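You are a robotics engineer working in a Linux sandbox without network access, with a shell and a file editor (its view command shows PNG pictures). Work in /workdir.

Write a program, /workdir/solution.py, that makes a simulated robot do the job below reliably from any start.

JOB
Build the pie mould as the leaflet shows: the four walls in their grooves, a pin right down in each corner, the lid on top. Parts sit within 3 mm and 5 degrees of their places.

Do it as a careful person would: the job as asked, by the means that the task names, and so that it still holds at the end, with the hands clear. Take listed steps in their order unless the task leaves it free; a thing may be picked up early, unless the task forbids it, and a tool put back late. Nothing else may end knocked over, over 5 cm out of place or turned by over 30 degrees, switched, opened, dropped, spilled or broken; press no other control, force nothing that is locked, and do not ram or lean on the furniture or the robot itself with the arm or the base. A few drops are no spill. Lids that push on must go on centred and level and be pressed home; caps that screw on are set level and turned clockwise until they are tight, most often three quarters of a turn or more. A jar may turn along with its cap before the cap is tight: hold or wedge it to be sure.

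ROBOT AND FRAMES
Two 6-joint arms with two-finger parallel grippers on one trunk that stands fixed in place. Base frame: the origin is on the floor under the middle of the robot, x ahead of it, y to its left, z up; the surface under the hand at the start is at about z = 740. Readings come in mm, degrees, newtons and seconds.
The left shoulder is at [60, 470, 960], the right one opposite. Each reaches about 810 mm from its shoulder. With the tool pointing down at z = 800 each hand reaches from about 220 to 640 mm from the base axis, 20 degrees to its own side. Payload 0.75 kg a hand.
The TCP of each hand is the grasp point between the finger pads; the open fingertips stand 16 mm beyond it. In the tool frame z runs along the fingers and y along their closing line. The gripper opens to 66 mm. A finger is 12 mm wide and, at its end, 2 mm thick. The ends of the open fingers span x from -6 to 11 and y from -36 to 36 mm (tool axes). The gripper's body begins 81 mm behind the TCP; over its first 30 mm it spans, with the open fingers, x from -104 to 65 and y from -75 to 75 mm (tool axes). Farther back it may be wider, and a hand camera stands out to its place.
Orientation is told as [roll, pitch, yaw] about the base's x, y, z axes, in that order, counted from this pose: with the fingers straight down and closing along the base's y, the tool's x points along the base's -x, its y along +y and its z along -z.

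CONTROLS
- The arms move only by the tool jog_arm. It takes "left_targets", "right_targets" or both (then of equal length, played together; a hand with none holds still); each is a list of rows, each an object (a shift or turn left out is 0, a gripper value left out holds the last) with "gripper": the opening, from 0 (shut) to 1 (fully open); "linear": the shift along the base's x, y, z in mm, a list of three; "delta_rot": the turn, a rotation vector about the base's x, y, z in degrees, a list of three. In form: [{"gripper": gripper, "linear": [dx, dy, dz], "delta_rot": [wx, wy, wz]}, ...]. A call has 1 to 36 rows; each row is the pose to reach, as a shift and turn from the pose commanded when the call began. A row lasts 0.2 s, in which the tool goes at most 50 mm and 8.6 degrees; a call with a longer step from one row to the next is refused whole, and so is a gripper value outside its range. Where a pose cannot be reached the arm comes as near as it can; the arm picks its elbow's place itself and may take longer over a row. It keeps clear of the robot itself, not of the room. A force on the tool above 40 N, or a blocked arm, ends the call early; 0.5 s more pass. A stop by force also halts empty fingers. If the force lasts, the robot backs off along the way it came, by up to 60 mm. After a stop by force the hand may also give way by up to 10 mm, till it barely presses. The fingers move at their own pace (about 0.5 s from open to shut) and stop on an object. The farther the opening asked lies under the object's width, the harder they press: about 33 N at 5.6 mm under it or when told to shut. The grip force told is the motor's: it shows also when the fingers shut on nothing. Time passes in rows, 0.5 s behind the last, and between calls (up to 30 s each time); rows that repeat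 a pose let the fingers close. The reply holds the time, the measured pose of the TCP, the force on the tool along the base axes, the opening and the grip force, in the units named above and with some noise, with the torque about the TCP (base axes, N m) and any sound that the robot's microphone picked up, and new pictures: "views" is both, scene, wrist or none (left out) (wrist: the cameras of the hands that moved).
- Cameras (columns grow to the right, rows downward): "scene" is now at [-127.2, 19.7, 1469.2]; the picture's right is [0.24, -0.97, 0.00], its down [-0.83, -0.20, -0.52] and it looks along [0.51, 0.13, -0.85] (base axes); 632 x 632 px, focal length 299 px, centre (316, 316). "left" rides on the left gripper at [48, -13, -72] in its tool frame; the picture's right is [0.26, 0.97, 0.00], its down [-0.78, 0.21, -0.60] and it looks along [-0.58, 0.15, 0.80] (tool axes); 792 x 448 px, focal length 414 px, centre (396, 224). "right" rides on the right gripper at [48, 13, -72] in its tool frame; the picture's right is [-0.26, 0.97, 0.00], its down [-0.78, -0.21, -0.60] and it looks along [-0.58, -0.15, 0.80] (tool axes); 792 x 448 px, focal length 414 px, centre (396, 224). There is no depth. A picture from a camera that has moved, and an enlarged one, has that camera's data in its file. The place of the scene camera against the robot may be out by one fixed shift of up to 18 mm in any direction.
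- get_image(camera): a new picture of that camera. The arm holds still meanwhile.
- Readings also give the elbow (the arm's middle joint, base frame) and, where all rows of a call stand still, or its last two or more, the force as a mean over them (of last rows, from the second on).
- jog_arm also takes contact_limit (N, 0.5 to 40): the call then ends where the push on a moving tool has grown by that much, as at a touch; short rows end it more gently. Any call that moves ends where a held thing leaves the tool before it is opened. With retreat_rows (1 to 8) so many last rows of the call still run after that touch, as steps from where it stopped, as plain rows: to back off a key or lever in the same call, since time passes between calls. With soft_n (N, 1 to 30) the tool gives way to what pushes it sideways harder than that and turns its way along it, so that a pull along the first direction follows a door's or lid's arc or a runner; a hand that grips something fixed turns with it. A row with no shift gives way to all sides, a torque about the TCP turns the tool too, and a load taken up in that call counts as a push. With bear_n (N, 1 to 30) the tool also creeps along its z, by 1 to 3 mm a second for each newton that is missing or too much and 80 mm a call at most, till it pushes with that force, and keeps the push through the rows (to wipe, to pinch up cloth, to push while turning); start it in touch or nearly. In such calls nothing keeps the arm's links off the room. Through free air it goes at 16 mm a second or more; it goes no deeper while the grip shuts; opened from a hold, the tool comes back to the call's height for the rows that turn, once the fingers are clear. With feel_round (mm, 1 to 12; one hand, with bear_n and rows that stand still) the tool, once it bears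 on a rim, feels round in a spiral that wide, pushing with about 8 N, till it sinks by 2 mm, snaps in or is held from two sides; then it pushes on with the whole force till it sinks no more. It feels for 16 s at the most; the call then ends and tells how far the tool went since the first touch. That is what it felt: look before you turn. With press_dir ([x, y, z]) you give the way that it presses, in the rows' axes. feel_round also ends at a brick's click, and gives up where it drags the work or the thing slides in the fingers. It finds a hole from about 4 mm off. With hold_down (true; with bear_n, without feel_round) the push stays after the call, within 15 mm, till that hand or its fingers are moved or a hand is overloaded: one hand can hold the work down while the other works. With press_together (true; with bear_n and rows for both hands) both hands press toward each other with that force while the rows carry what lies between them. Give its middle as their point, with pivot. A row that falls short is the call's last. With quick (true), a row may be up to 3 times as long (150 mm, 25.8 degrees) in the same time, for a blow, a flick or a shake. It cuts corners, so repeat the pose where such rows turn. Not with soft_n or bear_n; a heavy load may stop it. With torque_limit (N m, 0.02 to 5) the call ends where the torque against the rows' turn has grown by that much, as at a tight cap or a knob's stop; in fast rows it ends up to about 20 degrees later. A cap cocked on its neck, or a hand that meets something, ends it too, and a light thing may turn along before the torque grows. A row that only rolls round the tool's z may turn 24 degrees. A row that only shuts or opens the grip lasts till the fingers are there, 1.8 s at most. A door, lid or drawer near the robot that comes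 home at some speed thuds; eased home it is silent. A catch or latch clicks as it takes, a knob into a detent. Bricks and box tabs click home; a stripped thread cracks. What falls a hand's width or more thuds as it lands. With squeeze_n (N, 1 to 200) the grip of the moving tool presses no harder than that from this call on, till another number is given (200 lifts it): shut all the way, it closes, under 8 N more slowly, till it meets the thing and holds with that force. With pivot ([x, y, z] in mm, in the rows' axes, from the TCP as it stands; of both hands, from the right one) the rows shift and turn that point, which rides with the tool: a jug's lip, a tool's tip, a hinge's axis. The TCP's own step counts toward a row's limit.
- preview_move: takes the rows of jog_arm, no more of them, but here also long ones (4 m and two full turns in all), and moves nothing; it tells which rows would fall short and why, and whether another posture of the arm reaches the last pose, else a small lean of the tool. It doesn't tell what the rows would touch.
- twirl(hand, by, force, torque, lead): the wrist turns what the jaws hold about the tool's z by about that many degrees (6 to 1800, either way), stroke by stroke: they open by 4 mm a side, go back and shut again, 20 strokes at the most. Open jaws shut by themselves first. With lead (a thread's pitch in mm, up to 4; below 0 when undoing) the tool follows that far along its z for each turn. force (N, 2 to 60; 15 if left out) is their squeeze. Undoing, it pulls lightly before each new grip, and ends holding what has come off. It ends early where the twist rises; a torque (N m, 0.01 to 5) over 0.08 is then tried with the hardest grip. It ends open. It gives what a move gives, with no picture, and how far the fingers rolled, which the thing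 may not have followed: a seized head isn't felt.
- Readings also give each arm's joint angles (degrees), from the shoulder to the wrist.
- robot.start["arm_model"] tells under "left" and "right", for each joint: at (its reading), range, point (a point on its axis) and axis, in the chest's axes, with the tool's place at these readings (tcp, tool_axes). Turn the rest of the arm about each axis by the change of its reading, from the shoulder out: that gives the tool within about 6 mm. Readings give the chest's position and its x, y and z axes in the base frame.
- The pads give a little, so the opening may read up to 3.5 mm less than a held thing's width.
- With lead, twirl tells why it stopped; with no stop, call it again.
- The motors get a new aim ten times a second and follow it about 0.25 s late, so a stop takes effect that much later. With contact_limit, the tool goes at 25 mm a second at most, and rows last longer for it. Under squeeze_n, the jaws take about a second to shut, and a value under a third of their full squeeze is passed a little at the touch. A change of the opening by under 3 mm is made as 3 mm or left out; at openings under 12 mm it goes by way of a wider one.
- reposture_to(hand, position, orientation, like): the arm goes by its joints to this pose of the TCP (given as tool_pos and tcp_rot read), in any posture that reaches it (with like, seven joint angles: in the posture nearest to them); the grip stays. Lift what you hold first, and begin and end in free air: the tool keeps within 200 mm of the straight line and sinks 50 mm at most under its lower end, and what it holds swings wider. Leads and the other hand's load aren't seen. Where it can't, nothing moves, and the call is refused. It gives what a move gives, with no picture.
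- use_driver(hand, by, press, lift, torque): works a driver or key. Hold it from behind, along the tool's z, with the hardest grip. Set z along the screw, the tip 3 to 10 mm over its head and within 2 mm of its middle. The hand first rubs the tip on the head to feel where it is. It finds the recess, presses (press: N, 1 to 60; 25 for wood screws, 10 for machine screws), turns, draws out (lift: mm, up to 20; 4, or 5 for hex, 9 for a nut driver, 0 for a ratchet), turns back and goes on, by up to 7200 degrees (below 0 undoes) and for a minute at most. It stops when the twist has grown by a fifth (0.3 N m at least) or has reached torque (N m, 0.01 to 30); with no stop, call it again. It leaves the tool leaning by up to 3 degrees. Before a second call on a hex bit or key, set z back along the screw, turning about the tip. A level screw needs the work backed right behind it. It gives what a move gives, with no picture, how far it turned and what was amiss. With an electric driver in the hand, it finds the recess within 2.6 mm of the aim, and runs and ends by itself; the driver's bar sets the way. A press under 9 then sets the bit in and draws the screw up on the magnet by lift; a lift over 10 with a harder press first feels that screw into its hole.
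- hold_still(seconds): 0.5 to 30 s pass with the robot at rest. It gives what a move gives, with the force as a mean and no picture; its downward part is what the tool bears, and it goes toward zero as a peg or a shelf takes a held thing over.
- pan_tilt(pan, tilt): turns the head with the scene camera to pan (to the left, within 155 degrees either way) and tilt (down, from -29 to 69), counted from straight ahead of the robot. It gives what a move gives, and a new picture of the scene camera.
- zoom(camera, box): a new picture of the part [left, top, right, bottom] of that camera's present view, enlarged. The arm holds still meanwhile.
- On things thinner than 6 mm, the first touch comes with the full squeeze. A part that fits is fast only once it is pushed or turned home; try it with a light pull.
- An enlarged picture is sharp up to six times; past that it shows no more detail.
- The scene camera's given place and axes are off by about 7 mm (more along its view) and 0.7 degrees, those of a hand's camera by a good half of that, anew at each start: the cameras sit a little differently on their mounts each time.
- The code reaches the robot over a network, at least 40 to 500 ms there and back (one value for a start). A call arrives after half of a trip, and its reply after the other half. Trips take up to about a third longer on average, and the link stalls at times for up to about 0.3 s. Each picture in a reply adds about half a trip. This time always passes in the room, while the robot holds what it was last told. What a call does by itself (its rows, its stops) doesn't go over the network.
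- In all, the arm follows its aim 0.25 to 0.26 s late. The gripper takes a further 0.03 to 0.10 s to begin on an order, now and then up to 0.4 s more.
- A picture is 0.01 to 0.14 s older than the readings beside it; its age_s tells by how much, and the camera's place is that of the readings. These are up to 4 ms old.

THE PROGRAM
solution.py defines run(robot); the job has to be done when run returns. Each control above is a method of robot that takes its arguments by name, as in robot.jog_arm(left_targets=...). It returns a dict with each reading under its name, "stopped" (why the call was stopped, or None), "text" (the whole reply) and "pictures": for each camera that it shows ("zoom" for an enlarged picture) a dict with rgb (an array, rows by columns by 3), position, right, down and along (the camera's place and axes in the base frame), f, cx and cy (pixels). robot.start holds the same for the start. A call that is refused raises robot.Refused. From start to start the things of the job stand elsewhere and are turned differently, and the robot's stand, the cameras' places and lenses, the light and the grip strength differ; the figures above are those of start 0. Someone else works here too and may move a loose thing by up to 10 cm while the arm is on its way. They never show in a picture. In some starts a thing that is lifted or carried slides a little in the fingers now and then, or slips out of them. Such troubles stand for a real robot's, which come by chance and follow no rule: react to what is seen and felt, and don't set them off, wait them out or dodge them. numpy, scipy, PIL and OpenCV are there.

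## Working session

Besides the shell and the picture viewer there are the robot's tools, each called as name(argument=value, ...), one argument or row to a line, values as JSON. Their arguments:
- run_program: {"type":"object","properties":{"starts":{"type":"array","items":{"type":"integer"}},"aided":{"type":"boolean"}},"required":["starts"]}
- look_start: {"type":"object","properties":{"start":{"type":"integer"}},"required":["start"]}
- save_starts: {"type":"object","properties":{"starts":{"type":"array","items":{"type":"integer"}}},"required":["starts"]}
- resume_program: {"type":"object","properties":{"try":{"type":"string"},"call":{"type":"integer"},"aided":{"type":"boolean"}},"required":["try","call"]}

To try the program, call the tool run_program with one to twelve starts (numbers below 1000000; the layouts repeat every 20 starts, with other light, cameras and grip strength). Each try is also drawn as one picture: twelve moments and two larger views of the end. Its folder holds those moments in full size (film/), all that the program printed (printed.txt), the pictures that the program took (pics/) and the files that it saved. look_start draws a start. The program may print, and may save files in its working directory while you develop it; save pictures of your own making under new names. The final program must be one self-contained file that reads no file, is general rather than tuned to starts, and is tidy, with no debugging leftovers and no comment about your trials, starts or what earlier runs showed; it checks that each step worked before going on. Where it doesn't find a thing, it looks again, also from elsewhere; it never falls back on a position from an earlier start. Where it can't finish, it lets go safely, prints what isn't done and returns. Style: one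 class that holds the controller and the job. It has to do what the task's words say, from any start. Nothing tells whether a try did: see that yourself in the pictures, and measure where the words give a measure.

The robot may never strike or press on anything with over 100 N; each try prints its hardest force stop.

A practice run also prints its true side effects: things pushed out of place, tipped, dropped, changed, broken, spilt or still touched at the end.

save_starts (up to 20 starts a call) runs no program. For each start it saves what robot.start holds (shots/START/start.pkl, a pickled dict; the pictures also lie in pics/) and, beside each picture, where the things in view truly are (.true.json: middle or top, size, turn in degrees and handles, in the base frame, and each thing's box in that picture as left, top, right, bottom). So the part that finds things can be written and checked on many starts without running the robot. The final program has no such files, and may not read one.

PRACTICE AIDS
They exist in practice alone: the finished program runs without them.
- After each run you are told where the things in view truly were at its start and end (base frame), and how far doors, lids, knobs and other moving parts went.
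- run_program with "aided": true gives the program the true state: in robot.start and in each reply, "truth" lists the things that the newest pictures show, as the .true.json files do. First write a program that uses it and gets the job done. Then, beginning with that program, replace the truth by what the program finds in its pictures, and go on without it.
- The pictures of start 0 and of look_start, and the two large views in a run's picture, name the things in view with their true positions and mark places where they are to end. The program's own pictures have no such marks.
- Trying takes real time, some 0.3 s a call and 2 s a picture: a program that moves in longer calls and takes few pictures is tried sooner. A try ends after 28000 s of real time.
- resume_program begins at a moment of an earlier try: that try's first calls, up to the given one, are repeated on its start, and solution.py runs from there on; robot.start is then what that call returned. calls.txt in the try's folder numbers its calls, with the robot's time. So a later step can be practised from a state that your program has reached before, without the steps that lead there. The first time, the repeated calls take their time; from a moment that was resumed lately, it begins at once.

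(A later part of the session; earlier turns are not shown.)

```bash
cd /workdir; python3 -c "
import json,pickle,numpy as np
for s in range(20):
    d=json.load(open(f'shots/{s}/pics/000_scene.true.json'))
    st=pickle.load(open(f'shots/{s}/start.pkl','rb'))
    T={}
    for t in d['things']: T.setdefault(t['name'],[]).append(t)
    b=T['mould base'][0]
    print(s,'base',b['centre'],b['yaw'],'lid',[(np.array(t['centre'])-b['centre']).tolist() for t in T.get('wooden mould lid',[])],[ (t['centre'],t['yaw']) for t in T.get('leaflet',[])], [k for k in T if k not in ('long mould wall','short mould wall','corner pin','wooden mould lid','mould board','mould base','leaflet')], st['left_tool_pos'],st['right_tool_pos'],st['head pan, tilt'],st['pictures']['scene']['position'],st['pictures']['scene']['f'],st['pictures']['left']['f'],st['pictures']['right']['f'], st['chest position'])
"
python3 -c "
from PIL import Image
import numpy as np
W=Image.new('RGB',(632*3,632*2))
for i,s in enumerate([1,2,3,9,10,13]):
    W.paste(Image.open(f'/workdir/shots/{s}/pics/000_scene.png'),((i%3)*632,(i//3)*632))
W.save('/tmp/m.png')
"
```

```text
0 base [410.0, 130.0, 759.0] -90.0 lid [[-70.0, -235.0, 14.0]] [] [] [386.4, 376.8, 1021.6] [286.2, -30.8, 1040.1] [13.8, 58.4] [-127.2   19.7 1469.2] 298.7 414.0 414.0 [-0.1, -0.0, 959.9]
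1 base [460.0, -20.0, 759.0] -90.0 lid [[-70.0, -235.0, 14.0]] [] [] [281.7, 66.0, 1087.1] [371.3, -191.0, 1024.1] [0.2, 48.8] [-1.117e+02  4.000e-01  1.484e+03] 327.5 414.0 414.0 [-0.1, -0.3, 960.1]
2 base [560.0, 30.0, 759.0] -90.0 lid [[-70.0, -235.0, 14.0]] [] [] [394.8, 133.5, 958.1] [328.3, -128.8, 1002.3] [1.3, 47.8] [-110.5    2.2 1485.7] 317.5 414.0 414.0 [-0.1, -0.1, 960.2]
3 base [560.0, 130.0, 759.0] -90.0 lid [[-70.0, -235.0, 14.0]] [] [] [430.1, 373.7, 1008.7] [340.4, -91.7, 1010.0] [12.7, 57.0] [-124.8   18.6 1471.2] 265.8 414.0 414.0 [-0.1, 0.1, 960.1]
4 base [460.0, 30.0, 759.0] -90.0 lid [[-70.0, -235.0, 14.0]] [] [] [275.8, 88.3, 1049.6] [325.9, -136.9, 1049.9] [5.7, 59.1] [-126.3    8.1 1468.1] 321.0 414.0 414.0 [0.1, -0.1, 959.9]
5 base [460.0, 30.0, 759.0] -90.0 lid [[-70.0, -235.0, 14.0]] [] [] [333.0, 119.1, 1042.8] [319.9, -150.4, 1045.2] [-1.1, 49.8] [-112.9   -1.8 1482.4] 305.9 414.0 414.0 [-0.0, -0.0, 960.0]
6 base [510.0, 130.0, 759.0] -90.0 lid [[-70.0, -235.0, 14.0]] [] [] [300.2, 188.2, 1085.6] [285.2, -37.0, 1037.7] [12.5, 61.3] [-131.1   17.  1465.2] 252.5 414.0 414.0 [-0.0, 0.0, 959.9]
7 base [460.0, 130.0, 759.0] -90.0 lid [[-70.0, -235.0, 14.0]] [([738.0, 29.0, 873.0], -85.0)] [] [312.2, 279.6, 1088.1] [348.1, -44.3, 956.9] [22.4, 55.0] [-126.5   33.2 1474.1] 246.9 414.0 414.0 [0.0, -0.0, 959.9]
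8 base [410.0, 80.0, 759.0] -90.0 lid [[-70.0, -235.0, 14.0]] [([696.0, 108.0, 873.0], -83.0)] [] [364.7, 204.9, 1029.1] [281.9, -62.0, 1032.4] [18.9, 52.7] [-121.6   29.2 1477.7] 236.8 414.0 414.0 [-0.0, 0.1, 959.8]
9 base [610.0, 30.0, 759.0] -90.0 lid [[-70.0, -235.0, 14.0]] [] [] [271.8, 101.6, 1074.1] [316.1, -157.5, 1031.5] [6.7, 48.0] [-111.4   11.2 1485.4] 295.3 414.0 414.0 [0.1, 0.0, 960.1]
10 base [510.0, -70.0, 759.0] -90.0 lid [[-70.0, -235.0, 14.0]] [] [] [350.8, 32.0, 956.6] [388.0, -259.8, 1068.7] [-10.2, 44.7] [-108.4  -17.7 1491.1] 247.5 414.0 414.0 [0.1, -0.1, 960.1]
11 base [510.0, 30.0, 759.0] -90.0 lid [[-70.0, -235.0, 14.0]] [] [] [379.8, 173.7, 985.9] [327.6, -130.5, 992.2] [-1.4, 41.1] [-103.1   -2.5 1497.6] 263.4 414.0 414.0 [-0.1, 0.1, 960.2]
12 base [560.0, -20.0, 759.0] -90.0 lid [[-70.0, -235.0, 14.0]] [] [] [336.5, 106.0, 993.9] [351.6, -226.3, 1055.0] [-0.8, 51.0] [-1.1440e+02 -1.3000e+00  1.4805e+03] 295.4 414.0 414.0 [-0.1, 0.0, 959.9]
13 base [460.0, -20.0, 759.0] -90.0 lid [[-70.0, -235.0, 14.0]] [] [] [346.6, 66.4, 1015.2] [309.6, -171.7, 1084.5] [2.8, 55.0] [-120.     4.3 1474.2] 323.1 414.0 414.0 [-0.1, -0.1, 960.1]
14 base [560.0, 30.0, 759.0] -90.0 lid [[-70.0, -235.0, 14.0]] [] [] [327.3, 133.4, 1030.4] [333.8, -114.6, 987.2] [1.2, 49.7] [-112.8    2.1 1482.6] 238.3 414.0 414.0 [-0.2, -0.1, 960.1]
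15 base [560.0, -20.0, 759.0] -90.0 lid [[-70.0, -235.0, 14.0]] [] [] [279.8, 73.8, 1063.8] [395.5, -237.9, 1039.4] [-0.2, 38.7] [-1.0070e+02 -3.0000e-01  1.5018e+03] 293.5 414.0 414.0 [0.1, 0.2, 960.0]
16 base [510.0, -20.0, 759.0] -90.0 lid [[-70.0, -235.0, 14.0]] [] [] [334.6, 113.2, 1034.4] [316.3, -157.2, 1057.5] [7.6, 49.6] [-113.4   12.6 1482.7] 239.9 414.0 414.0 [-0.1, -0.1, 960.0]
17 base [610.0, 130.0, 759.0] -90.0 lid [[-70.0, -235.0, 14.0]] [] [] [358.4, 215.0, 1026.9] [347.3, -55.2, 957.7] [13.6, 39.8] [-104.6   24.7 1499.9] 297.9 414.0 414.0 [-0.0, -0.2, 959.8]
18 base [610.0, 130.0, 759.0] -90.0 lid [[-70.0, -235.0, 14.0]] [] [] [347.0, 233.6, 1046.1] [347.8, -49.1, 980.1] [7.4, 44.2] [-107.1   13.  1492. ] 254.2 414.0 414.0 [-0.0, 0.0, 960.0]
19 base [510.0, 30.0, 759.0] -90.0 lid [[-70.0, -235.0, 14.0]] [] [] [329.3, 128.8, 997.0] [330.8, -122.6, 1037.4] [7.6, 41.9] [-104.7   13.7 1496.1] 274.7 414.0 414.0 [0.0, 0.2, 960.0]
```

View /tmp/m.png

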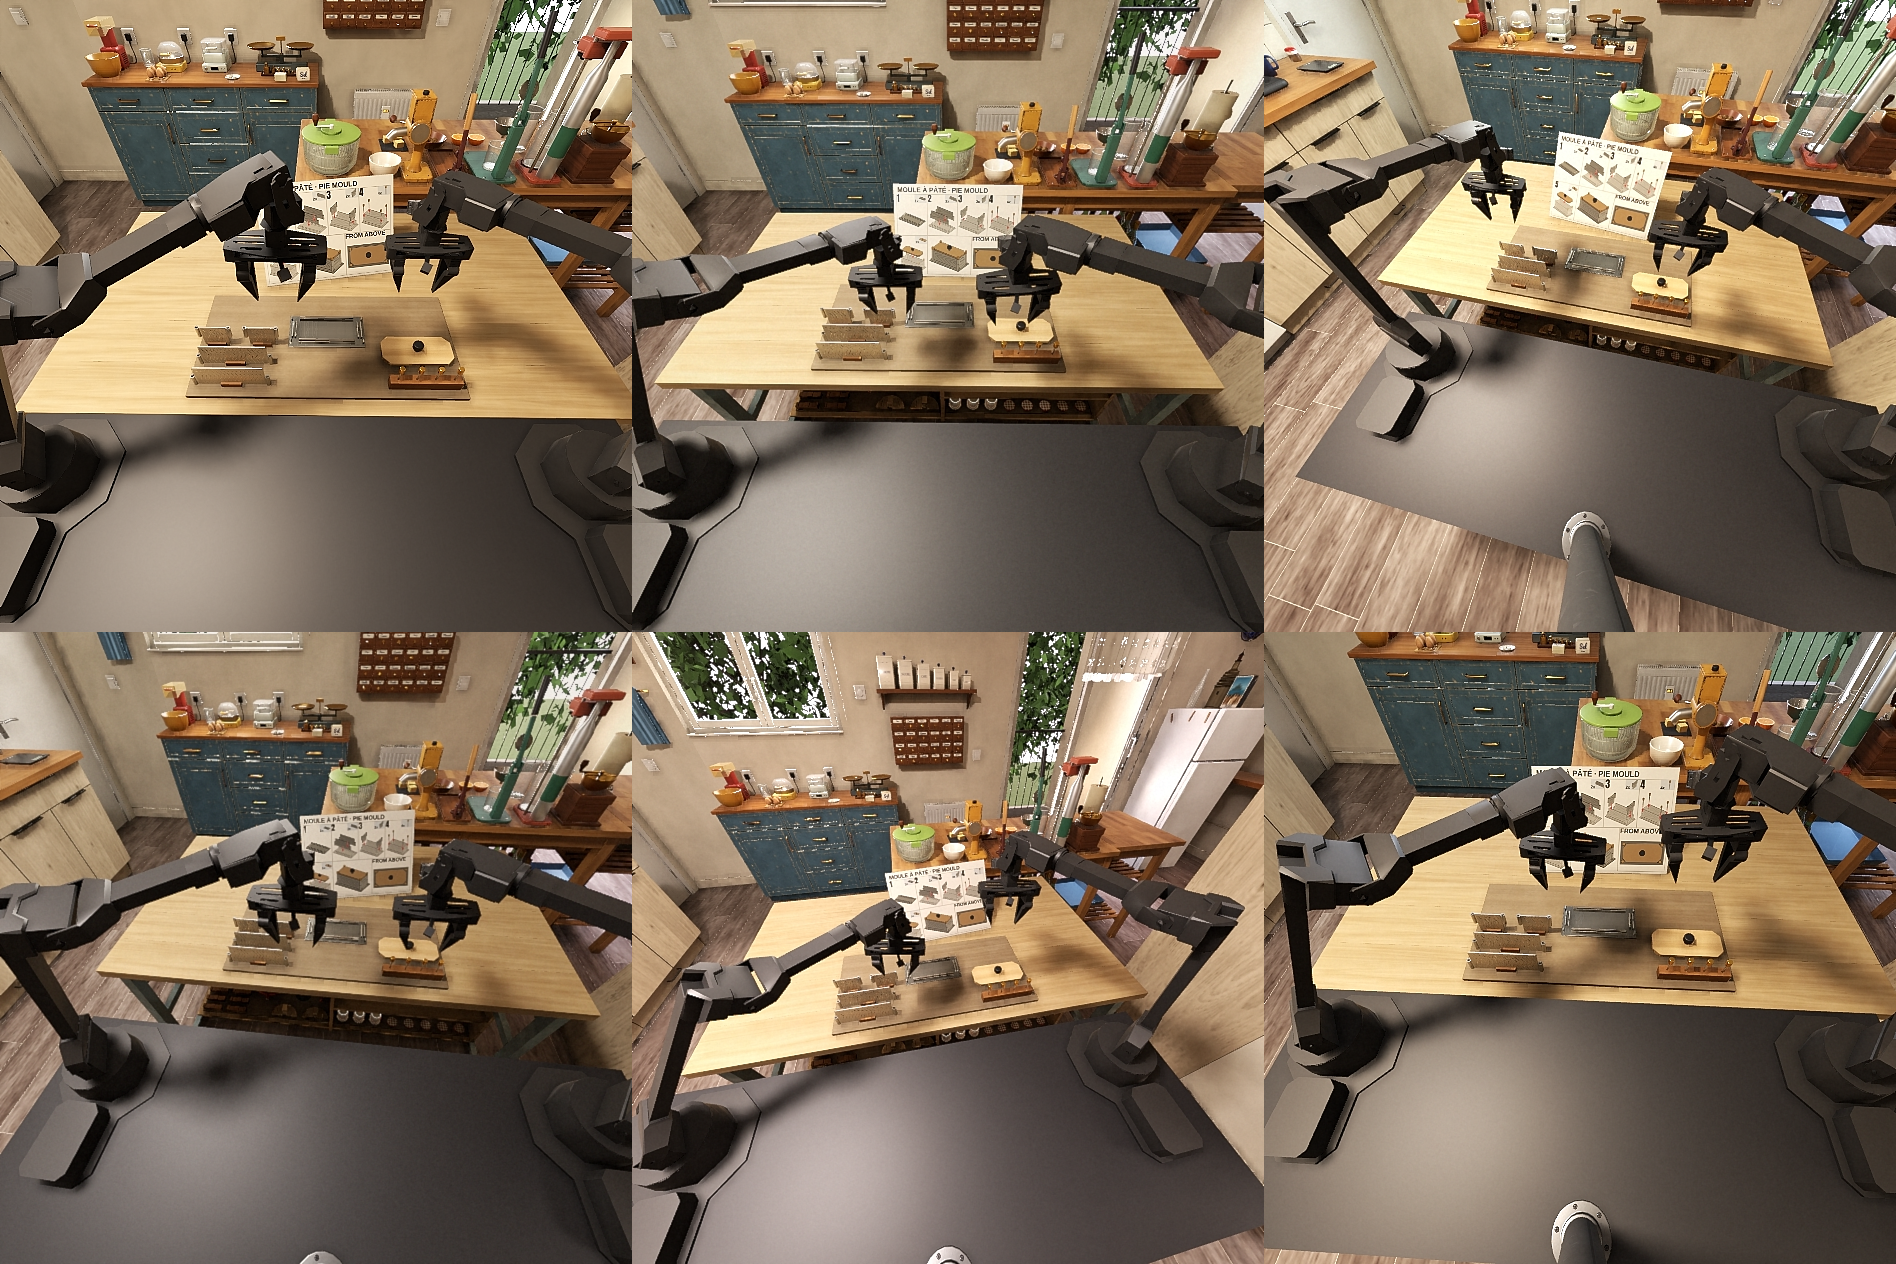

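```bash
cd /workdir; cat > solution.py <<'EOF'
import numpy as np, json
from PIL import Image
def proj(p, X):
    d=np.array(X,float)-p['position']
    z=d@p['along']
    return p['cx']+p['f']*(d@p['right'])/z, p['cy']+p['f']*(d@p['down'])/z
def run(robot):
    s=robot.start
    print(s.get('truth'))
    def rows(d,n):
        return [{"linear":[float(x)*(i+1)/n for x in d]} for i in range(n)]
    l=np.array([350,560,1050])-s['left_tool_pos']; r=np.array([350,-480,1050])-s['right_tool_pos']
    o=robot.jog_arm(left_targets=rows(l,14),right_targets=rows(r,14),views='scene')
    print(o['text']); print(o.keys())
    p=o['pictures']['scene']
    def zoom(X,w):
        u,v=proj(p,X)
        z=robot.zoom(camera='scene',box=[int(u-w),int(v-w),int(u+w),int(v+w)])
        q=z['pictures']['zoom']
        print(z['text'],{k:(v if k!='rgb' else v.shape) for k,v in q.items()})
    zoom([680,110,880],60)
    zoom([680,200,900],30)
    zoom([680,10,900],30)
    zoom([410,80,760],40)
    zoom([305,315,780],50)
    zoom([300,-155,780],50)
    zoom([380,80,760],125)
EOF
```

```text
(no output)
```

run_program(
  starts=[8],
  aided=true,
)

```text
start 8: the program ran to its end; ended at 7 s after 8 calls; force stops 0; side effects: none; picture: runs/002_start8/film.png
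truly, at the start (base frame, mm): long mould wall middle [245.0, 315.0, 788.0], turned -90.0 degrees; short mould wall middle [365.0, 375.0, 788.0], turned -90.0 degrees; long mould wall middle [305.0, 315.0, 788.0], turned -90.0 degrees; short mould wall middle [365.0, 253.0, 788.0], turned -90.0 degrees; corner pin middle [244.0, -90.0, 792.0], turned -90.0 degrees; corner pin middle [244.0, -135.0, 792.0], turned -90.0 degrees; corner pin middle [244.0, -181.0, 792.0], turned -90.0 degrees; corner pin middle [244.0, -225.0, 792.0], turned -90.0 degrees; wooden mould lid middle [340.0, -155.0, 773.0], turned -90.0 degrees; mould base middle [410.0, 80.0, 759.0], turned -90.0 degrees; mould board middle [380.0, 80.0, 761.0], turned -90.0 degrees; leaflet middle [696.0, 108.0, 873.0], turned -83.0 degrees
truly, at the end (base frame, mm): long mould wall middle [245.0, 315.0, 788.0], turned -90.0 degrees; short mould wall middle [365.0, 375.0, 788.0], turned -90.0 degrees; long mould wall middle [305.0, 315.0, 788.0], turned -90.0 degrees; short mould wall middle [365.0, 253.0, 788.0], turned -90.0 degrees; corner pin middle [244.0, -90.0, 792.0], turned -90.0 degrees; corner pin middle [244.0, -135.0, 792.0], turned -90.0 degrees; corner pin middle [244.0, -181.0, 792.0], turned -90.0 degrees; corner pin middle [244.0, -225.0, 792.0], turned -90.0 degrees; wooden mould lid middle [340.0, -155.0, 773.0], turned -90.0 degrees
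ft_grasp_force', 'left_joint angles', 'left_elbow', 'right_tool_pos', 'right_tcp_rot', 'right_ft_force', 'right_wrist_torque', 'right_finger_gap', 'right_grasp_force', 'right_joint angles', 'right_elbow', "left joints allow a turn about the tool's z of", "right joints allow a turn about the tool's z of", 'chest position', 'chest axes', 'head pan, tilt', 'truth', 'pictures'])
5.27 times; it has an f, cx and cy of its own {'position': array([-121.6,   29.2, 1477.7]), 'right': array([ 0.3236, -0.9462,  0.    ]), 'down': array([-0.7524, -0.2573, -0.6064]), 'along': array([ 0.5738,  0.1962, -0.7952]), 'f': 1247.0, 'cx': 79.0, 'cy': 663.6, 'age_s': 0.043, 'rgb': (632, 632, 3)}
10.53 times; it has an f, cx and cy of its own {'position': array([-121.6,   29.2, 1477.7]), 'right': array([ 0.3236, -0.9462,  0.    ]), 'down': array([-0.7524, -0.2573, -0.6064]), 'along': array([ 0.5738,  0.1962, -0.7952]), 'f': 2494.0, 'cx': 63.2, 'cy': 1095.5, 'age_s': 0.023, 'rgb': (632, 632, 3)}
10.53 times; it has an f, cx and cy of its own {'position': array([-121.6,   29.2, 1477.7]), 'right': array([ 0.3236, -0.9462,  0.    ]), 'down': array([-0.7524, -0.2573, -0.6064]), 'along': array([ 0.5738,  0.1962, -0.7952]), 'f': 2494.0, 'cx': -431.9, 'cy': 1000.7, 'age_s': 0.054, 'rgb': (632, 632, 3)}
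7.90 times; it has an f, cx and cy of its own {'position': array([-121.6,   29.2, 1477.7]), 'right': array([ 0.3236, -0.9462,  0.    ]), 'down': array([-0.7524, -0.2573, -0.6064]), 'along': array([ 0.5738,  0.1962, -0.7952]), 'f': 1870.5, 'cx': 55.3, 'cy': 276.5, 'age_s': 0.032, 'rgb': (632, 632, 3)}
6.32 times; it has an f, cx and cy of its own {'position': array([-121.6,   29.2, 1477.7]), 'right': array([ 0.3236, -0.9462,  0.    ]), 'down': array([-0.7524, -0.2573, -0.6064]), 'along': array([ 0.5738,  0.1962, -0.7952]), 'f': 1496.4, 'cx': 549.8, 'cy': 271.8, 'age_s': 0.053, 'rgb': (632, 632, 3)}
6.32 times; it has an f, cx and cy of its own {'position': array([-121.6,   29.2, 1477.7]), 'right': array([ 0.3236, -0.9462,  0.    ]), 'down': array([-0.7524, -0.2573, -0.6064]), 'along': array([ 0.5738,  0.1962, -0.7952]), 'f': 1496.4, 'cx': -290.7, 'cy': 19.0, 'age_s': 0.044, 'rgb': (632, 632, 3)}
2.53 times; it has an f, cx and cy of its own {'position': array([-121.6,   29.2, 1477.7]), 'right': array([ 0.3236, -0.9462,  0.    ]), 'down': array([-0.7524, -0.2573, -0.6064]), 'along': array([ 0.5738,  0.1962, -0.7952]), 'f': 598.6, 'cx': 237.6, 'cy': 285.7, 'age_s': 0.051, 'rgb': (632, 632, 3)}
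```

```bash
cd /workdir; ls -R runs; cat runs/002_start8/calls.txt; head -c 6000 runs/002_start8/printed.txt; python3 -c "
from PIL import Image
import glob
fs=sorted(glob.glob('/workdir/runs/002_start8/pics/*zoom*.png'))
print(fs)
W=Image.new('RGB',(632*3,632*2))
for i,f in enumerate(fs[:6]):
    W.paste(Image.open(f),((i%3)*632,(i//3)*632))
W.save('/tmp/m.png')
"
```

```text
runs:
002_start8

runs/002_start8:
calls.txt
film
film.png
pics
printed.txt
solution.py

runs/002_start8/film:
00_0s.png
01_0s.png
02_0s.png
03_3s.png
04_3s.png
05_3s.png
06_3s.png
07_3s.png
08_3s.png
09_7s.png
10_7s.png
11_7s.png

runs/002_start8/pics:
000_left.json
000_left.png
000_right.json
000_right.png
000_scene.json
000_scene.png
001_scene.json
001_scene.png
002_zoom.json
002_zoom.png
003_zoom.json
003_zoom.png
004_zoom.json
004_zoom.png
005_zoom.json
005_zoom.png
006_zoom.json
006_zoom.png
007_zoom.json
007_zoom.png
008_zoom.json
008_zoom.png
1 3.5 s jog_arm
2 3.9 s zoom
3 4.2 s zoom
4 4.7 s zoom
5 5.1 s zoom
6 5.5 s zoom
7 5.9 s zoom
8 6.3 s zoom
[{'name': 'long mould wall', 'centre': [245.0, 315.0, 788.0], 'size': [191.0, 11.0, 72.0], 'yaw': -90.0, 'tilt': 0, 'foot_top_z': [752.0, 824.0]}, {'name': 'short mould wall', 'centre': [365.0, 375.0, 788.0], 'size': [91.0, 11.0, 72.0], 'yaw': -90.0, 'tilt': 0, 'foot_top_z': [752.0, 824.0]}, {'name': 'long mould wall', 'centre': [305.0, 315.0, 788.0], 'size': [191.0, 11.0, 72.0], 'yaw': -90.0, 'tilt': 0, 'foot_top_z': [752.0, 824.0]}, {'name': 'short mould wall', 'centre': [365.0, 253.0, 788.0], 'size': [91.0, 11.0, 72.0], 'yaw': -90.0, 'tilt': 0, 'foot_top_z': [752.0, 824.0]}, {'name': 'corner pin', 'centre': [244.0, -90.0, 792.0], 'size': [13.0, 13.0, 80.0], 'yaw': -90.0, 'tilt': 1, 'foot_top_z': [752.0, 832.0]}, {'name': 'corner pin', 'centre':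 [244.0, -135.0, 792.0], 'size': [13.0, 13.0, 80.0], 'yaw': -90.0, 'tilt': 1, 'foot_top_z': [752.0, 832.0]}, {'name': 'corner pin', 'centre': [244.0, -181.0, 792.0], 'size': [13.0, 13.0, 80.0], 'yaw': -90.0, 'tilt': 1, 'foot_top_z': [752.0, 832.0]}, {'name': 'corner pin', 'centre': [244.0, -225.0, 792.0], 'size': [13.0, 13.0, 80.0], 'yaw': -90.0, 'tilt': 1, 'foot_top_z': [752.0, 832.0]}, {'name': 'wooden mould lid', 'centre': [340.0, -155.0, 773.0], 'size': [186.0, 86.0, 42.0], 'yaw': -90.0, 'tilt': 0, 'foot_top_z': [752.0, 794.0]}, {'name': 'mould base', 'centre': [410.0, 80.0, 759.0], 'size': [208.0, 108.0, 14.0], 'yaw': -90.0, 'tilt': 0, 'foot_top_z': [752.0, 766.0]}, {'name': 'mould board', 'centre': [380.0, 80.0, 761.0], 'size': [690.0, 340.0, 42.0], 'yaw': -90.0, 'tilt': 0, 'foot_top_z': [740.0, 782.0]}, {'name': 'leaflet', 'centre': [696.0, 108.0, 873.0], 'size': [420.0, 193.0, 265.0], 'yaw': -83.0, 'tilt': 0, 'foot_top_z': [740.0, 1005.0]}]
clock: 3.5
left_tool_pos: [346.6, 555.5, 1051.2]
left_tcp_rot: [-0.3, 1.3, -0.2]
left_ft_force: [-6.3, -3.2, -3.9]
left_wrist_torque: [-0.03, -0.02, 0.11]
left_finger_gap: 65.9
left_grasp_force: 0.0
left_joint angles: [-16.5, -10.4, 0.0, 103.2, -0.1, 88.6, -16.8]
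left_elbow: [64.2, 471.0, 1265.9]
right_tool_pos: [346.6, -478.6, 1053.1]
right_tcp_rot: [0.0, 1.2, 0.1]
right_ft_force: [-5.6, 0.7, -4.1]
right_wrist_torque: [-0.09, -0.14, -0.1]
right_finger_gap: 65.9
right_grasp_force: 0.1
right_joint angles: [-1.7, -12.9, 0.0, 105.4, 0.0, 88.7, -1.9]
right_elbow: [50.9, -470.0, 1266.2]
left joints allow a turn about the tool's z of: [150.0, -190.0]
right joints allow a turn about the tool's z of: [170.0, -170.0]
chest position: [-0.0, 0.1, 959.8]
chest axes: [[1.0, 0.0, 0.0], [0.0, 1.0, 0.0], [0.0, 0.0, 1.0]]
head pan, tilt: [18.9, 52.7]
dict_keys(['stopped', 'text', 'clock', 'left_tool_pos', 'left_tcp_rot', 'left_ft_force', 'left_wrist_torque', 'left_finger_gap', 'left_grasp_force', 'left_joint angles', 'left_elbow', 'right_tool_pos', 'right_tcp_rot', 'right_ft_force', 'right_wrist_torque', 'right_finger_gap', 'right_grasp_force', 'right_joint angles', 'right_elbow', "left joints allow a turn about the tool's z of", "right joints allow a turn about the tool's z of", 'chest position', 'chest axes', 'head pan, tilt', 'truth', 'pictures'])
5.27 times; it has an f, cx and cy of its own {'position': array([-121.6,   29.2, 1477.7]), 'right': array([ 0.3236, -0.9462,  0.    ]), 'down': array([-0.7524, -0.2573, -0.6064]), 'along': array([ 0.5738,  0.1962, -0.7952]), 'f': 1247.0, 'cx': 79.0, 'cy': 663.6, 'age_s': 0.043, 'rgb': (632, 632, 3)}
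10.53 times; it has an f, cx and cy of its own {'position': array([-121.6,   29.2, 1477.7]), 'right': array([ 0.3236, -0.9462,  0.    ]), 'down': array([-0.7524, -0.2573, -0.6064]), 'along': array([ 0.5738,  0.1962, -0.7952]), 'f': 2494.0, 'cx': 63.2, 'cy': 1095.5, 'age_s': 0.023, 'rgb': (632, 632, 3)}
10.53 times; it has an f, cx and cy of its own {'position': array([-121.6,   29.2, 1477.7]), 'right': array([ 0.3236, -0.9462,  0.    ]), 'down': array([-0.7524, -0.2573, -0.6064]), 'along': array([ 0.5738,  0.1962, -0.7952]), 'f': 2494.0, 'cx': -431.9, 'cy': 1000.7, 'age_s': 0.054, 'rgb': (632, 632, 3)}
7.90 times; it has an f, cx and cy of its own {'position': array([-121.6,   29.2, 1477.7]), 'right': array([ 0.3236, -0.9462,  0.    ]), 'down': array([-0.7524, -0.2573, -0.6064]), 'along': array([ 0.5738,  0.1962, -0.7952]), 'f': 1870.5, 'cx': 55.3, 'cy': 276.5, 'age_s': 0.032, 'rgb': (632, 632, 3)}
6.32 times; it has an f, cx and cy of its own {'position': array([-121.6,   29.2, 1477.7]), 'right': array([ 0.3236, -0.9462,  0.    ]), 'down': array([-0.7524, -0.2573, -0.6064]), 'along': array([ 0.5738,  0.1962, -0.7952]), 'f': 1496.4, 'cx': 549.8, 'cy': 271.8, 'age_s': 0.053, 'rgb': (632, 632, 3)}
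6.32 times; it has an f, cx and cy of its own {'position': array([-121.6,   29.2, 1477.7]), 'right': array([ 0.3236, -0.9462,  0.    ]), 'down': array([-0.7524, -0.2573, -0.6064]), 'along': array([ 0.5738,  0.1962, -0.7952]), 'f': 1496.4, 'cx': -290.7, 'cy': 19.0, 'age_s': 0.044, 'rgb': (632, 632, 3)}
2.53 times; it has an f, cx and cy of its own {'position': array([-121.6,   29.2, 1477.7]), 'right': array([ 0.3236, -0.9462,  0.    ]), 'down': array([-0.7524, -0.2573, -0.6064]), 'along': array([ 0.5738,  0.1962, -0.7952]), 'f': 598.6, 'cx': 237.6, 'cy': 285.7, 'age_s': 0.051, 'rgb': (632, 632, 3)}
['/workdir/runs/002_start8/pics/002_zoom.png', '/workdir/runs/002_start8/pics/003_zoom.png', '/workdir/runs/002_start8/pics/004_zoom.png', '/workdir/runs/002_start8/pics/005_zoom.png', '/workdir/runs/002_start8/pics/006_zoom.png', '/workdir/runs/002_start8/pics/007_zoom.png', '/workdir/runs/002_start8/pics/008_zoom.png']
```

View /tmp/m.png

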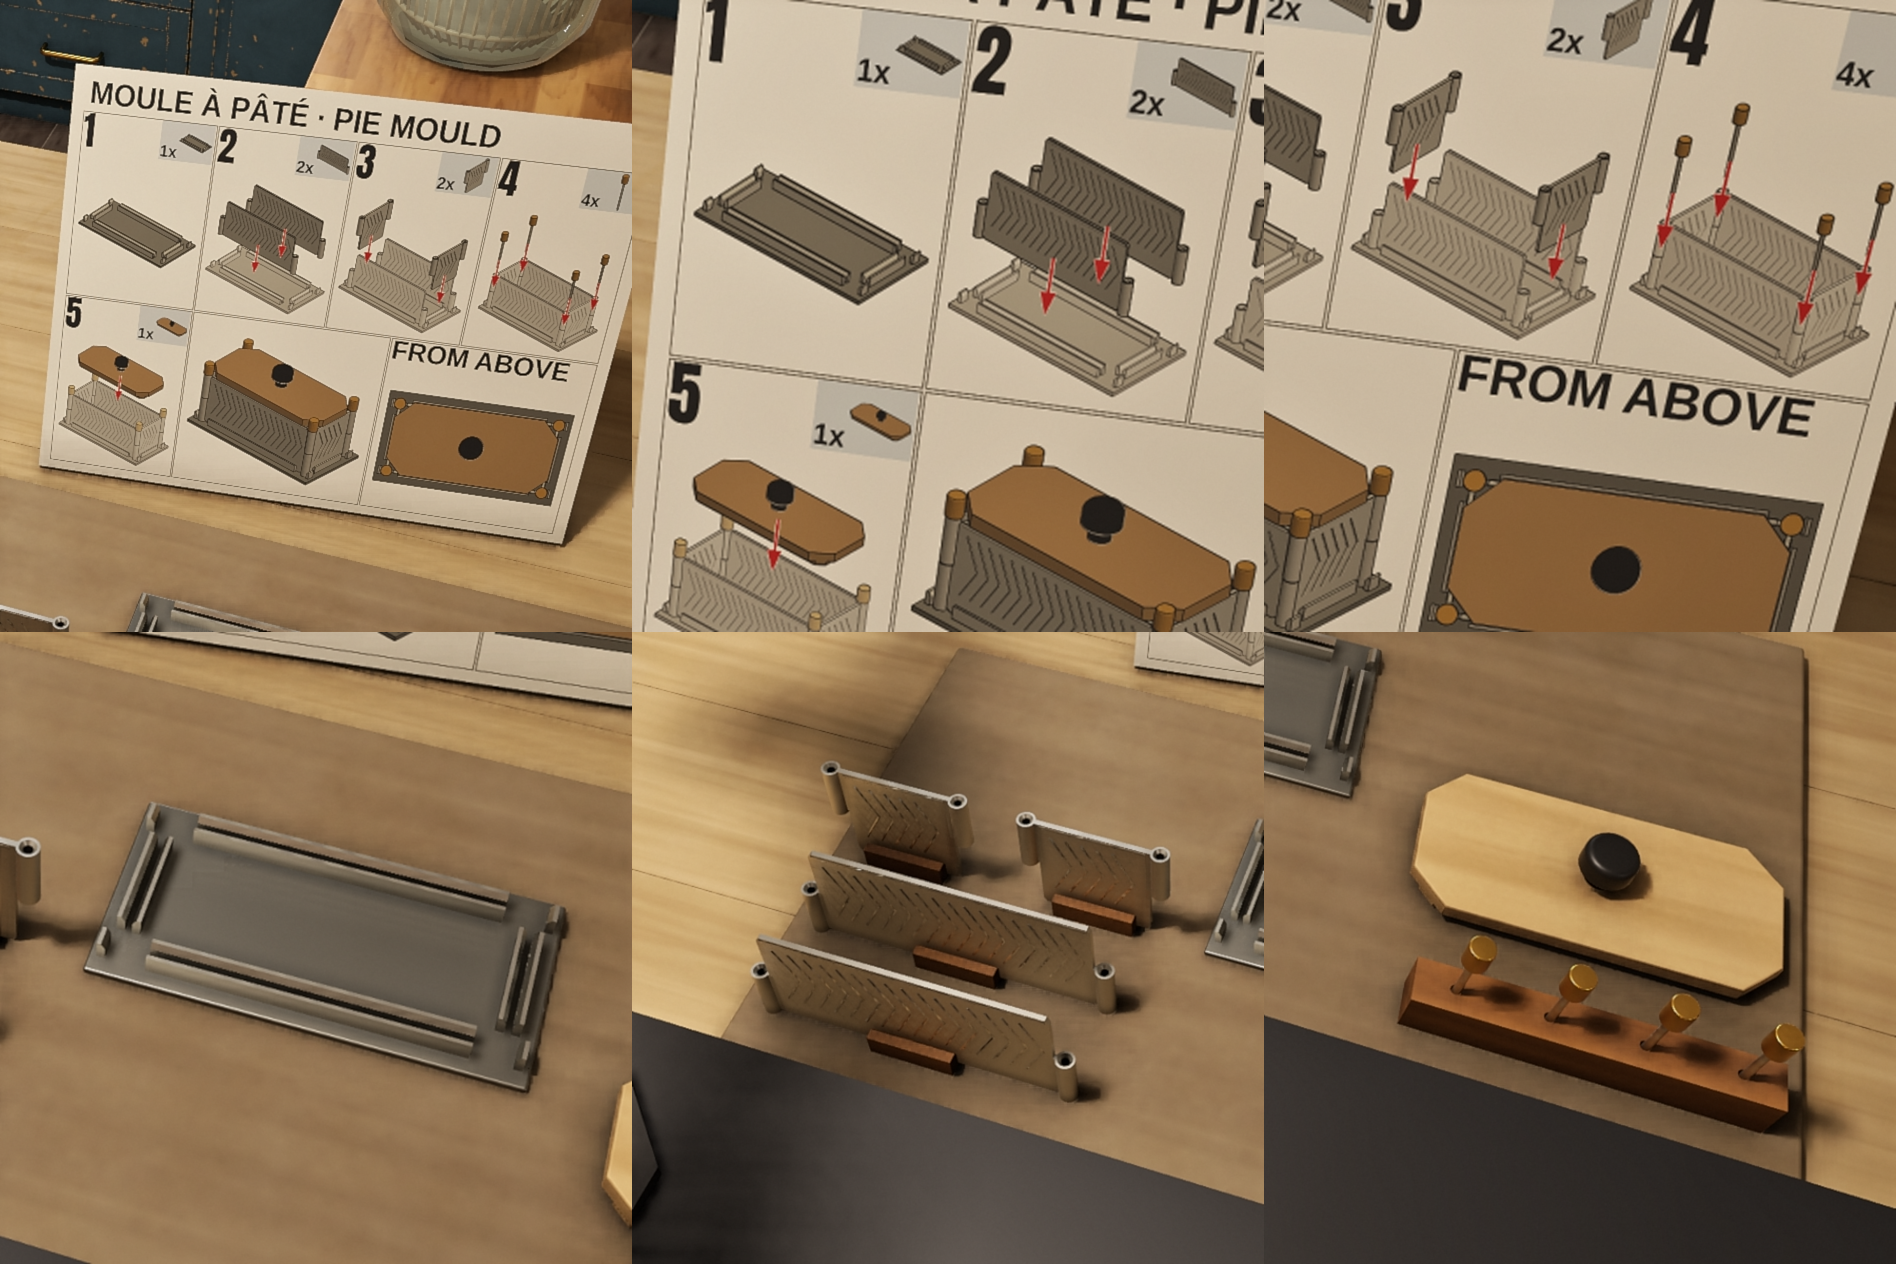

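```bash
mkdir -p /workdir/dev; cd /workdir; cat > dev/x_common.py <<'EOF'
import numpy as np, json, pickle
from scipy.spatial.transform import Rotation as Rot
R0=np.diag([-1.,1,-1])
def rpy2R(r): return Rot.from_euler('xyz',r,degrees=True).as_matrix()@R0
def R2rpy(R): return Rot.from_matrix(R@R0).as_euler('xyz',degrees=True)
def rv(v): return Rot.from_rotvec(v,degrees=True).as_matrix()
def toolR(az,tilt,roll=0):
    return rv([0,0,az])@rv([0,-tilt,0])@R0@rv([0,0,roll])
CAMP={'left':np.array([48.,-13,-72]),'right':np.array([48.,13,-72])}
CAMA={'left':np.array([-.58,.15,.8]),'right':np.array([-.58,-.15,.8])}
def proj(p, X):
    d=np.array(X,float)-p['position']
    z=d@p['along']
    return p['cx']+p['f']*(d@p['right'])/z, p['cy']+p['f']*(d@p['down'])/z
class X:
    def __init__(s,robot):
        s.r=robot; s.o=robot.start; s.log=[]
        s.cmd={h:s.pose(h) for h in ('left','right')}
    def pose(s,h): return np.array(s.o[h+'_tool_pos'],float),rpy2R(s.o[h+'_tcp_rot'])
    def keep(s,o,tag=''):
        if 'left_tool_pos' in o: s.o=o
        s.log.append((tag,{k:v for k,v in o.items() if k not in('pictures',)}))
        return o
    def go(s,h,p,R,grip=None,hold=0,speed=40,**kw):
        p0,Rc=s.cmd[h]; d=np.array(p,float)-p0; w=Rot.from_matrix(R@Rc.T).as_rotvec(degrees=True)
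        n=int(max(1,np.ceil(np.linalg.norm(d)/speed),np.ceil(np.linalg.norm(w)/7.5)))
        rows=[{'linear':(d*min(1,(i+1)/n)).tolist(),'delta_rot':(w*min(1,(i+1)/n)).tolist()} for i in range(n+hold)]
        if grip is not None:
            for r in rows: r['gripper']=grip
        o=s.keep(s.r.jog_arm(**{h+'_targets':rows},**kw),'go')
        s.cmd[h]=(np.array(p,float),R)
        pm,Rm=s.pose(h)
        print(h,'go',np.round(p,1),'err',np.round(pm-p,1),np.round(Rot.from_matrix(Rm@R.T).as_rotvec(degrees=True),1),'F',o[h+'_ft_force'],'q',o[h+'_joint angles'],o['stopped'] or '')
        return o
    def view(s,h,target,d,R):
        p=np.array(target,float)-R@(CAMP[h]+d*CAMA[h]/np.linalg.norm(CAMA[h]))
        s.go(h,p,R,hold=2)
        return s.r.get_image(camera=h)['pictures'][h]
    def zoom(s,cam,pic,X,w):
        u,v=proj(pic,X); H,W=pic['rgb'].shape[:2]; hh=w*H/W
        u=np.clip(u,w,W-w); v=np.clip(v,hh,H-hh)
        return s.r.zoom(camera=cam,box=[int(u-w),int(v-hh),int(u+w),int(v+hh)])['pictures']['zoom']
    def done(s): pickle.dump(s.log,open('log.pkl','wb'))
EOF
cat > dev/x1.py <<'EOF'
def run(robot):
    x=X(robot)
    B=np.array([410,130,759.])
    x.go('right',[350,-350,1000],toolR(0,0))
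    # left looks at the base from several sides
    for az,tilt,roll,d,tg in [(0,-30,0,220,B),(0,0,0,200,B),(-90,0,0,220,B),(-90,-30,0,170,B+[0,70,0]),(-45,15,0,170,B+[-40,90,0]),(-90,30,0,200,B+[0,90,0])]:
        R=toolR(az,tilt,roll)
        p=np.array(tg,float)-R@(CAMP['left']+d*CAMA['left'])
        x.go('left',p+[0,0,60],R)
        pic=x.view('left',tg,d,R)
        x.zoom('left',pic,B+[-40,90,0],100)
        x.zoom('left',pic,B+[40,90,0],100)
        x.go('left',p+[0,0,60],R)
    # right looks at left gripper
    x.go('left',[400,150,950],toolR(0,0))
    x.go('right',[400,-150,950],toolR(90,60))
    robot.get_image(camera='right')
    x.go('left',[400,150,950],toolR(-90,0))
    robot.get_image(camera='right')
    o=robot.get_image(camera='scene'); x.zoom('scene',o['pictures']['scene'],[400,150,1020],75)
    x.go('left',[400,150,950],toolR(-90,0),grip=0,hold=4)
    robot.get_image(camera='left')
    robot.get_image(camera='right')
    x.done()
EOF
cat dev/x_common.py dev/x1.py > solution.py
cat > dev/mont.py <<'EOF'
import sys,glob
from PIL import Image, ImageDraw
def mont(fs,cols,out='/tmp/m.png',scale=1.0):
    ims=[Image.open(f).convert('RGB') for f in fs]
    w=max(i.width for i in ims); h=max(i.height for i in ims)
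    W=Image.new('RGB',(w*cols,h*((len(ims)+cols-1)//cols)))
    for i,(im,f) in enumerate(zip(ims,fs)):
        ImageDraw.Draw(im).text((3,3),f.split('/')[-1],fill=(255,0,255))
        W.paste(im,((i%cols)*w,(i//cols)*h))
    if scale!=1: W=W.resize((int(W.width*scale),int(W.height*scale)),Image.LANCZOS)
    W.save(out)
if __name__=='__main__':
    run=glob.glob(f'/workdir/runs/{int(sys.argv[1]):03d}_*')[0]
    cols=int(sys.argv[2]); scale=float(sys.argv[3])
    fs=[]
    for a in sys.argv[4:]:
        fs+=sorted(glob.glob(f'{run}/pics/{int(a):03d}_*.png'))
    mont(fs,cols,scale=scale)
EOF
```

```text
(no output)
```

run_program(
  starts=[0],
)

```text
start 0: the program ran to its end; ended at 43 s after 47 calls; force stops 0; side effects: none; picture: runs/003_start0/film.png
truly, at the start (base frame, mm): long mould wall middle [245.0, 365.0, 788.0], turned -90.0 degrees; short mould wall middle [365.0, 425.0, 788.0], turned -90.0 degrees; long mould wall middle [305.0, 365.0, 788.0], turned -90.0 degrees; short mould wall middle [365.0, 303.0, 788.0], turned -90.0 degrees; corner pin middle [244.0, -40.0, 792.0], turned -90.0 degrees; corner pin middle [244.0, -85.0, 792.0], turned -90.0 degrees; corner pin middle [244.0, -131.0, 792.0], turned -90.0 degrees; corner pin middle [244.0, -175.0, 792.0], turned -90.0 degrees; wooden mould lid middle [340.0, -105.0, 773.0], turned -90.0 degrees; mould board middle [380.0, 130.0, 761.0], turned -90.0 degrees; mould base middle [410.0, 130.0, 759.0], turned -90.0 degrees
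truly, at the end (base frame, mm): long mould wall middle [245.0, 365.0, 788.0], turned -90.0 degrees; short mould wall middle [365.0, 425.0, 788.0], turned -90.0 degrees; long mould wall middle [305.0, 365.0, 788.0], turned -90.0 degrees; short mould wall middle [368.0, 303.0, 788.0], turned -90.0 degrees; corner pin middle [244.0, -40.0, 792.0], turned -90.0 degrees; corner pin middle [244.0, -85.0, 792.0], turned -90.0 degrees; corner pin middle [244.0, -131.0, 792.0], turned -90.0 degrees; corner pin middle [244.0, -175.0, 792.0], turned -90.0 degrees; wooden mould lid middle [340.0, -105.0, 773.0], turned -90.0 degrees; mould base middle [410.0, 130.0, 759.0], turned -90.0 degrees; mould board middle [380.0, 130.0, 761.0], turned -90.0 degrees; leaflet middle [692.0, 49.0, 873.0], turned -90.0 degrees
, 0.0, 41.2, 19.7, 113.6, 44.2] 
left go [342. 113. 907.] err [-0.1  1.8 -7.5] [ 1.3  0.4 -0.1] F [7.0, -9.1, -1.5] q [51.8, 24.5, 0.0, 86.9, -0.5, 70.0, 51.8] 
left go [341.9 113.  847.1] err [0.8 1.3 3.6] [ 0.3 -0.7  0. ] F [1.8, -0.7, 3.6] q [51.8, 27.7, 0.0, 91.7, -0.8, 60.5, 52.2] 
left go [342. 113. 907.] err [ -1.7   5.2 -13.5] [2.  0.5 0.2] F [-0.8, 0.8, -4.1] q [51.8, 24.7, 0.0, 87.8, -0.8, 69.5, 52.2] 
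left go [390.  209.6 923. ] err [-2.  -1.4 -6.9] [-0.   1.5  0.1] F [8.5, -6.9, -0.7] q [38.2, 17.2, 0.0, 94.9, 0.9, 69.1, -52.1] 
left go [390.  209.7 863.1] err [-1.7 -1.3  3.4] [-0.8  0.4 -0.1] F [1.2, -1.8, 3.8] q [38.1, 20.7, 0.0, 100.1, 1.0, 59.2, -52.5] 
left go [390.  209.6 923. ] err [ -5.1   2.1 -10.2] [ 0.5  2.1 -0.2] F [-1.3, 0.3, -4.6] q [38.1, 17.2, 0.0, 95.7, 0.9, 69.0, -52.5] 
left go [397.5 211.8 899.7] err [-2.3  4.1 -0.6] [-0.6  1.4  0.4] F [-7.5, 7.6, -0.1] q [46.0, 32.1, 0.0, 79.2, -18.9, 91.6, -40.7] 
left go [397.5 211.8 839.8] err [1.4 1.1 3.3] [-1.   0.7  0.2] F [0.7, -0.6, 2.4] q [46.0, 37.3, 0.0, 81.6, -19.3, 83.8, -38.0] 
left go [397.5 211.8 899.7] err [-1.2  5.  -9.7] [0.7 1.9 0.6] F [-2.1, 1.3, -4.5] q [46.0, 33.8, 0.0, 78.7, -19.3, 91.9, -40.4] 
left go [314.9 257.4 867.7] err [-0.8  0.2  0.2] [-0.1  0.5 -0.3] F [6.6, -3.8, -2.1] q [38.6, -0.5, 0.0, 132.1, 3.7, 33.9, -9.5] 
left go [314.8 257.5 807.8] err [ 0.5 -0.4  5. ] [-0.6 -0.2  0.1] F [0.1, -2.2, 4.4] q [38.7, 8.5, 0.0, 135.6, 5.5, 20.7, -11.2] 
left go [314.9 257.4 867.7] err [-5.8  4.2 -6.8] [ 0.2  1.  -0.3] F [-0.5, 1.1, -5.1] q [38.6, -0.3, 0.0, 133.6, 4.0, 32.8, -9.7] 
left go [393.  322.9 861.2] err [-5.6  0.2  0.8] [-0.5  1.3  0. ] F [-7.8, 0.6, 1.9] q [7.8, 11.5, 0.0, 122.5, 40.8, 50.6, -109.6] 
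left go [393.  323.  801.3] err [-1.4 -1.2  6.6] [-0.9  0.5 -0.3] F [1.7, -1.4, 4.5] q [7.8, 20.1, 0.0, 123.6, 47.9, 43.3, -120.1] 
left go [393.  322.9 861.2] err [-7.7 -0.2 -5.6] [-0.7  2.1 -0.2] F [-1.2, 0.3, -5.1] q [7.8, 12.6, 0.0, 122.6, 41.3, 50.6, -110.4] 
left go [400 150 950] err [-0.7  4.7 -3.9] [ 0.7 -0.  -0.4] F [-7.9, 7.1, -2.4] q [43.1, 23.1, 0.0, 79.8, -0.5, 77.6, 42.8] 
right go [ 400 -150  950] err [-2.6 -4.4  2. ] [-0.4  1.7  0.4] F [-7.0, -3.2, 0.9] q [22.8, 14.5, 0.0, 113.0, 75.3, 56.2, -115.2] 
left go [400 150 950] err [-3.6  1.7 -2.4] [-0.2  1.4 -0.1] F [-8.2, 7.0, -1.4] q [43.0, 23.3, 0.0, 79.2, 1.0, 78.5, -47.4] 
left go [400 150 950] err [-2.4  2.5 -2.8] [ 0.   1.2 -0.2] F [-7.3, 6.1, -1.9] q [42.9, 23.4, 0.0, 79.1, 0.8, 78.5, -47.5]
```

```bash
cd /workdir; ls runs/003_start0/pics/*.png | xargs -n1 basename | tr '\n' ' '; python3 dev/mont.py 3 2 1 1 2 4 6 7 8 10 11
```

```text
000_left.png 000_right.png 000_scene.png 005_left.png 006_zoom.png 007_zoom.png 011_left.png 012_zoom.png 013_zoom.png 018_left.png 019_zoom.png 020_zoom.png 025_left.png 026_zoom.png 027_zoom.png 032_left.png 033_zoom.png 034_zoom.png 039_left.png 040_zoom.png 041_zoom.png 046_right.png 048_right.png 049_scene.png 050_zoom.png 052_left.png 053_right.png 
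```

View /tmp/m.png

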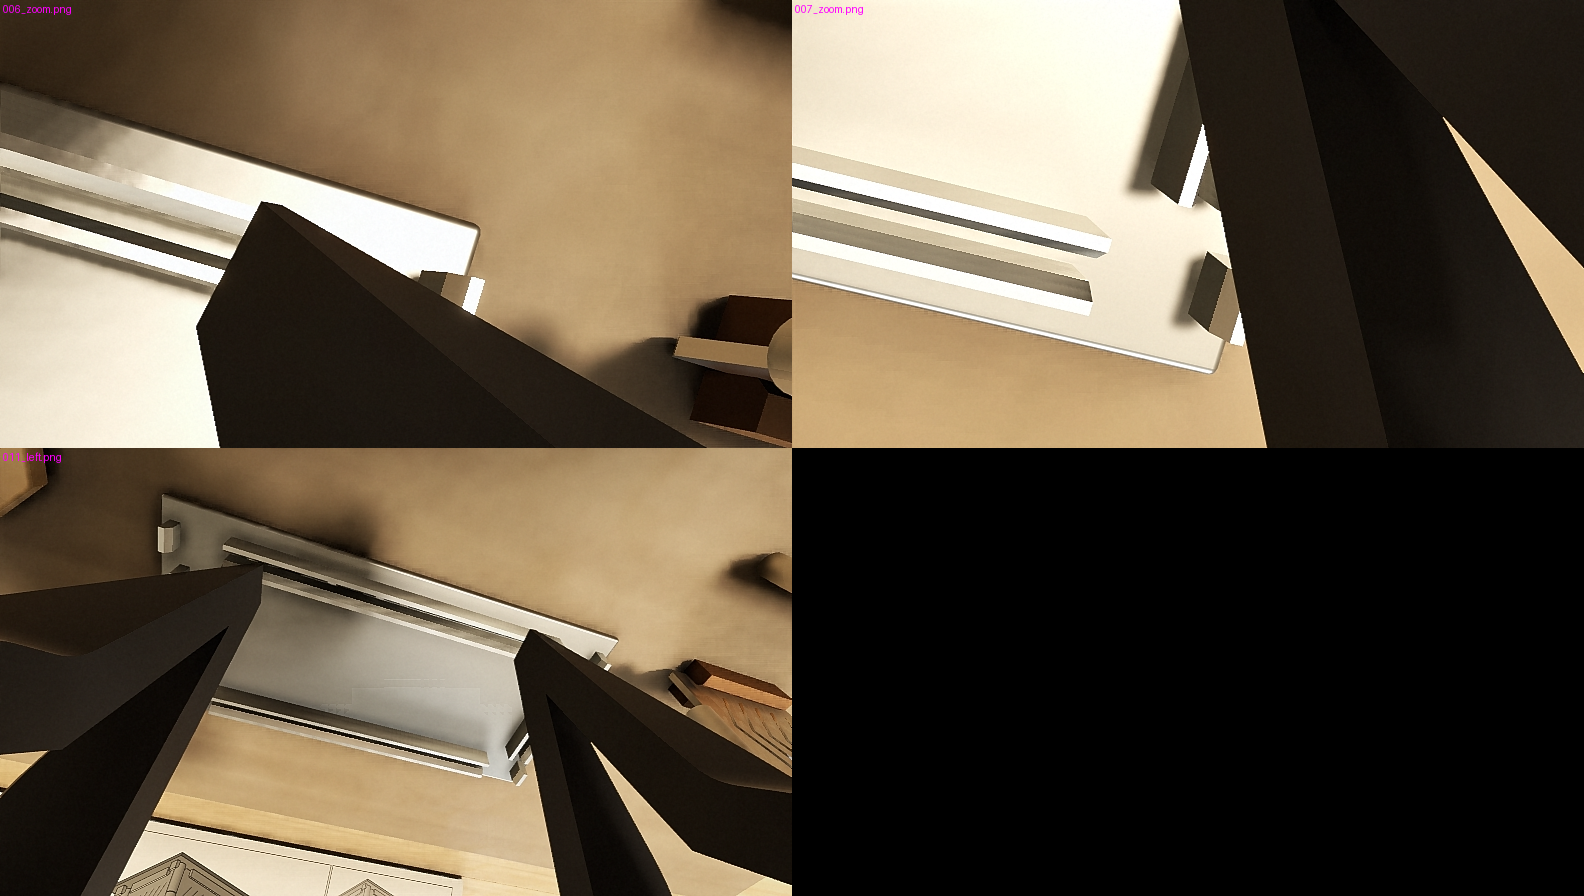

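```bash
cd /workdir; python3 dev/mont.py 3 2 1 18 19 25 26 32 33 39 41; cp /tmp/m.png /tmp/m1.png;  python3 dev/mont.py 3 2 1 46 48 52 53 50
```

```text
(no output)
```

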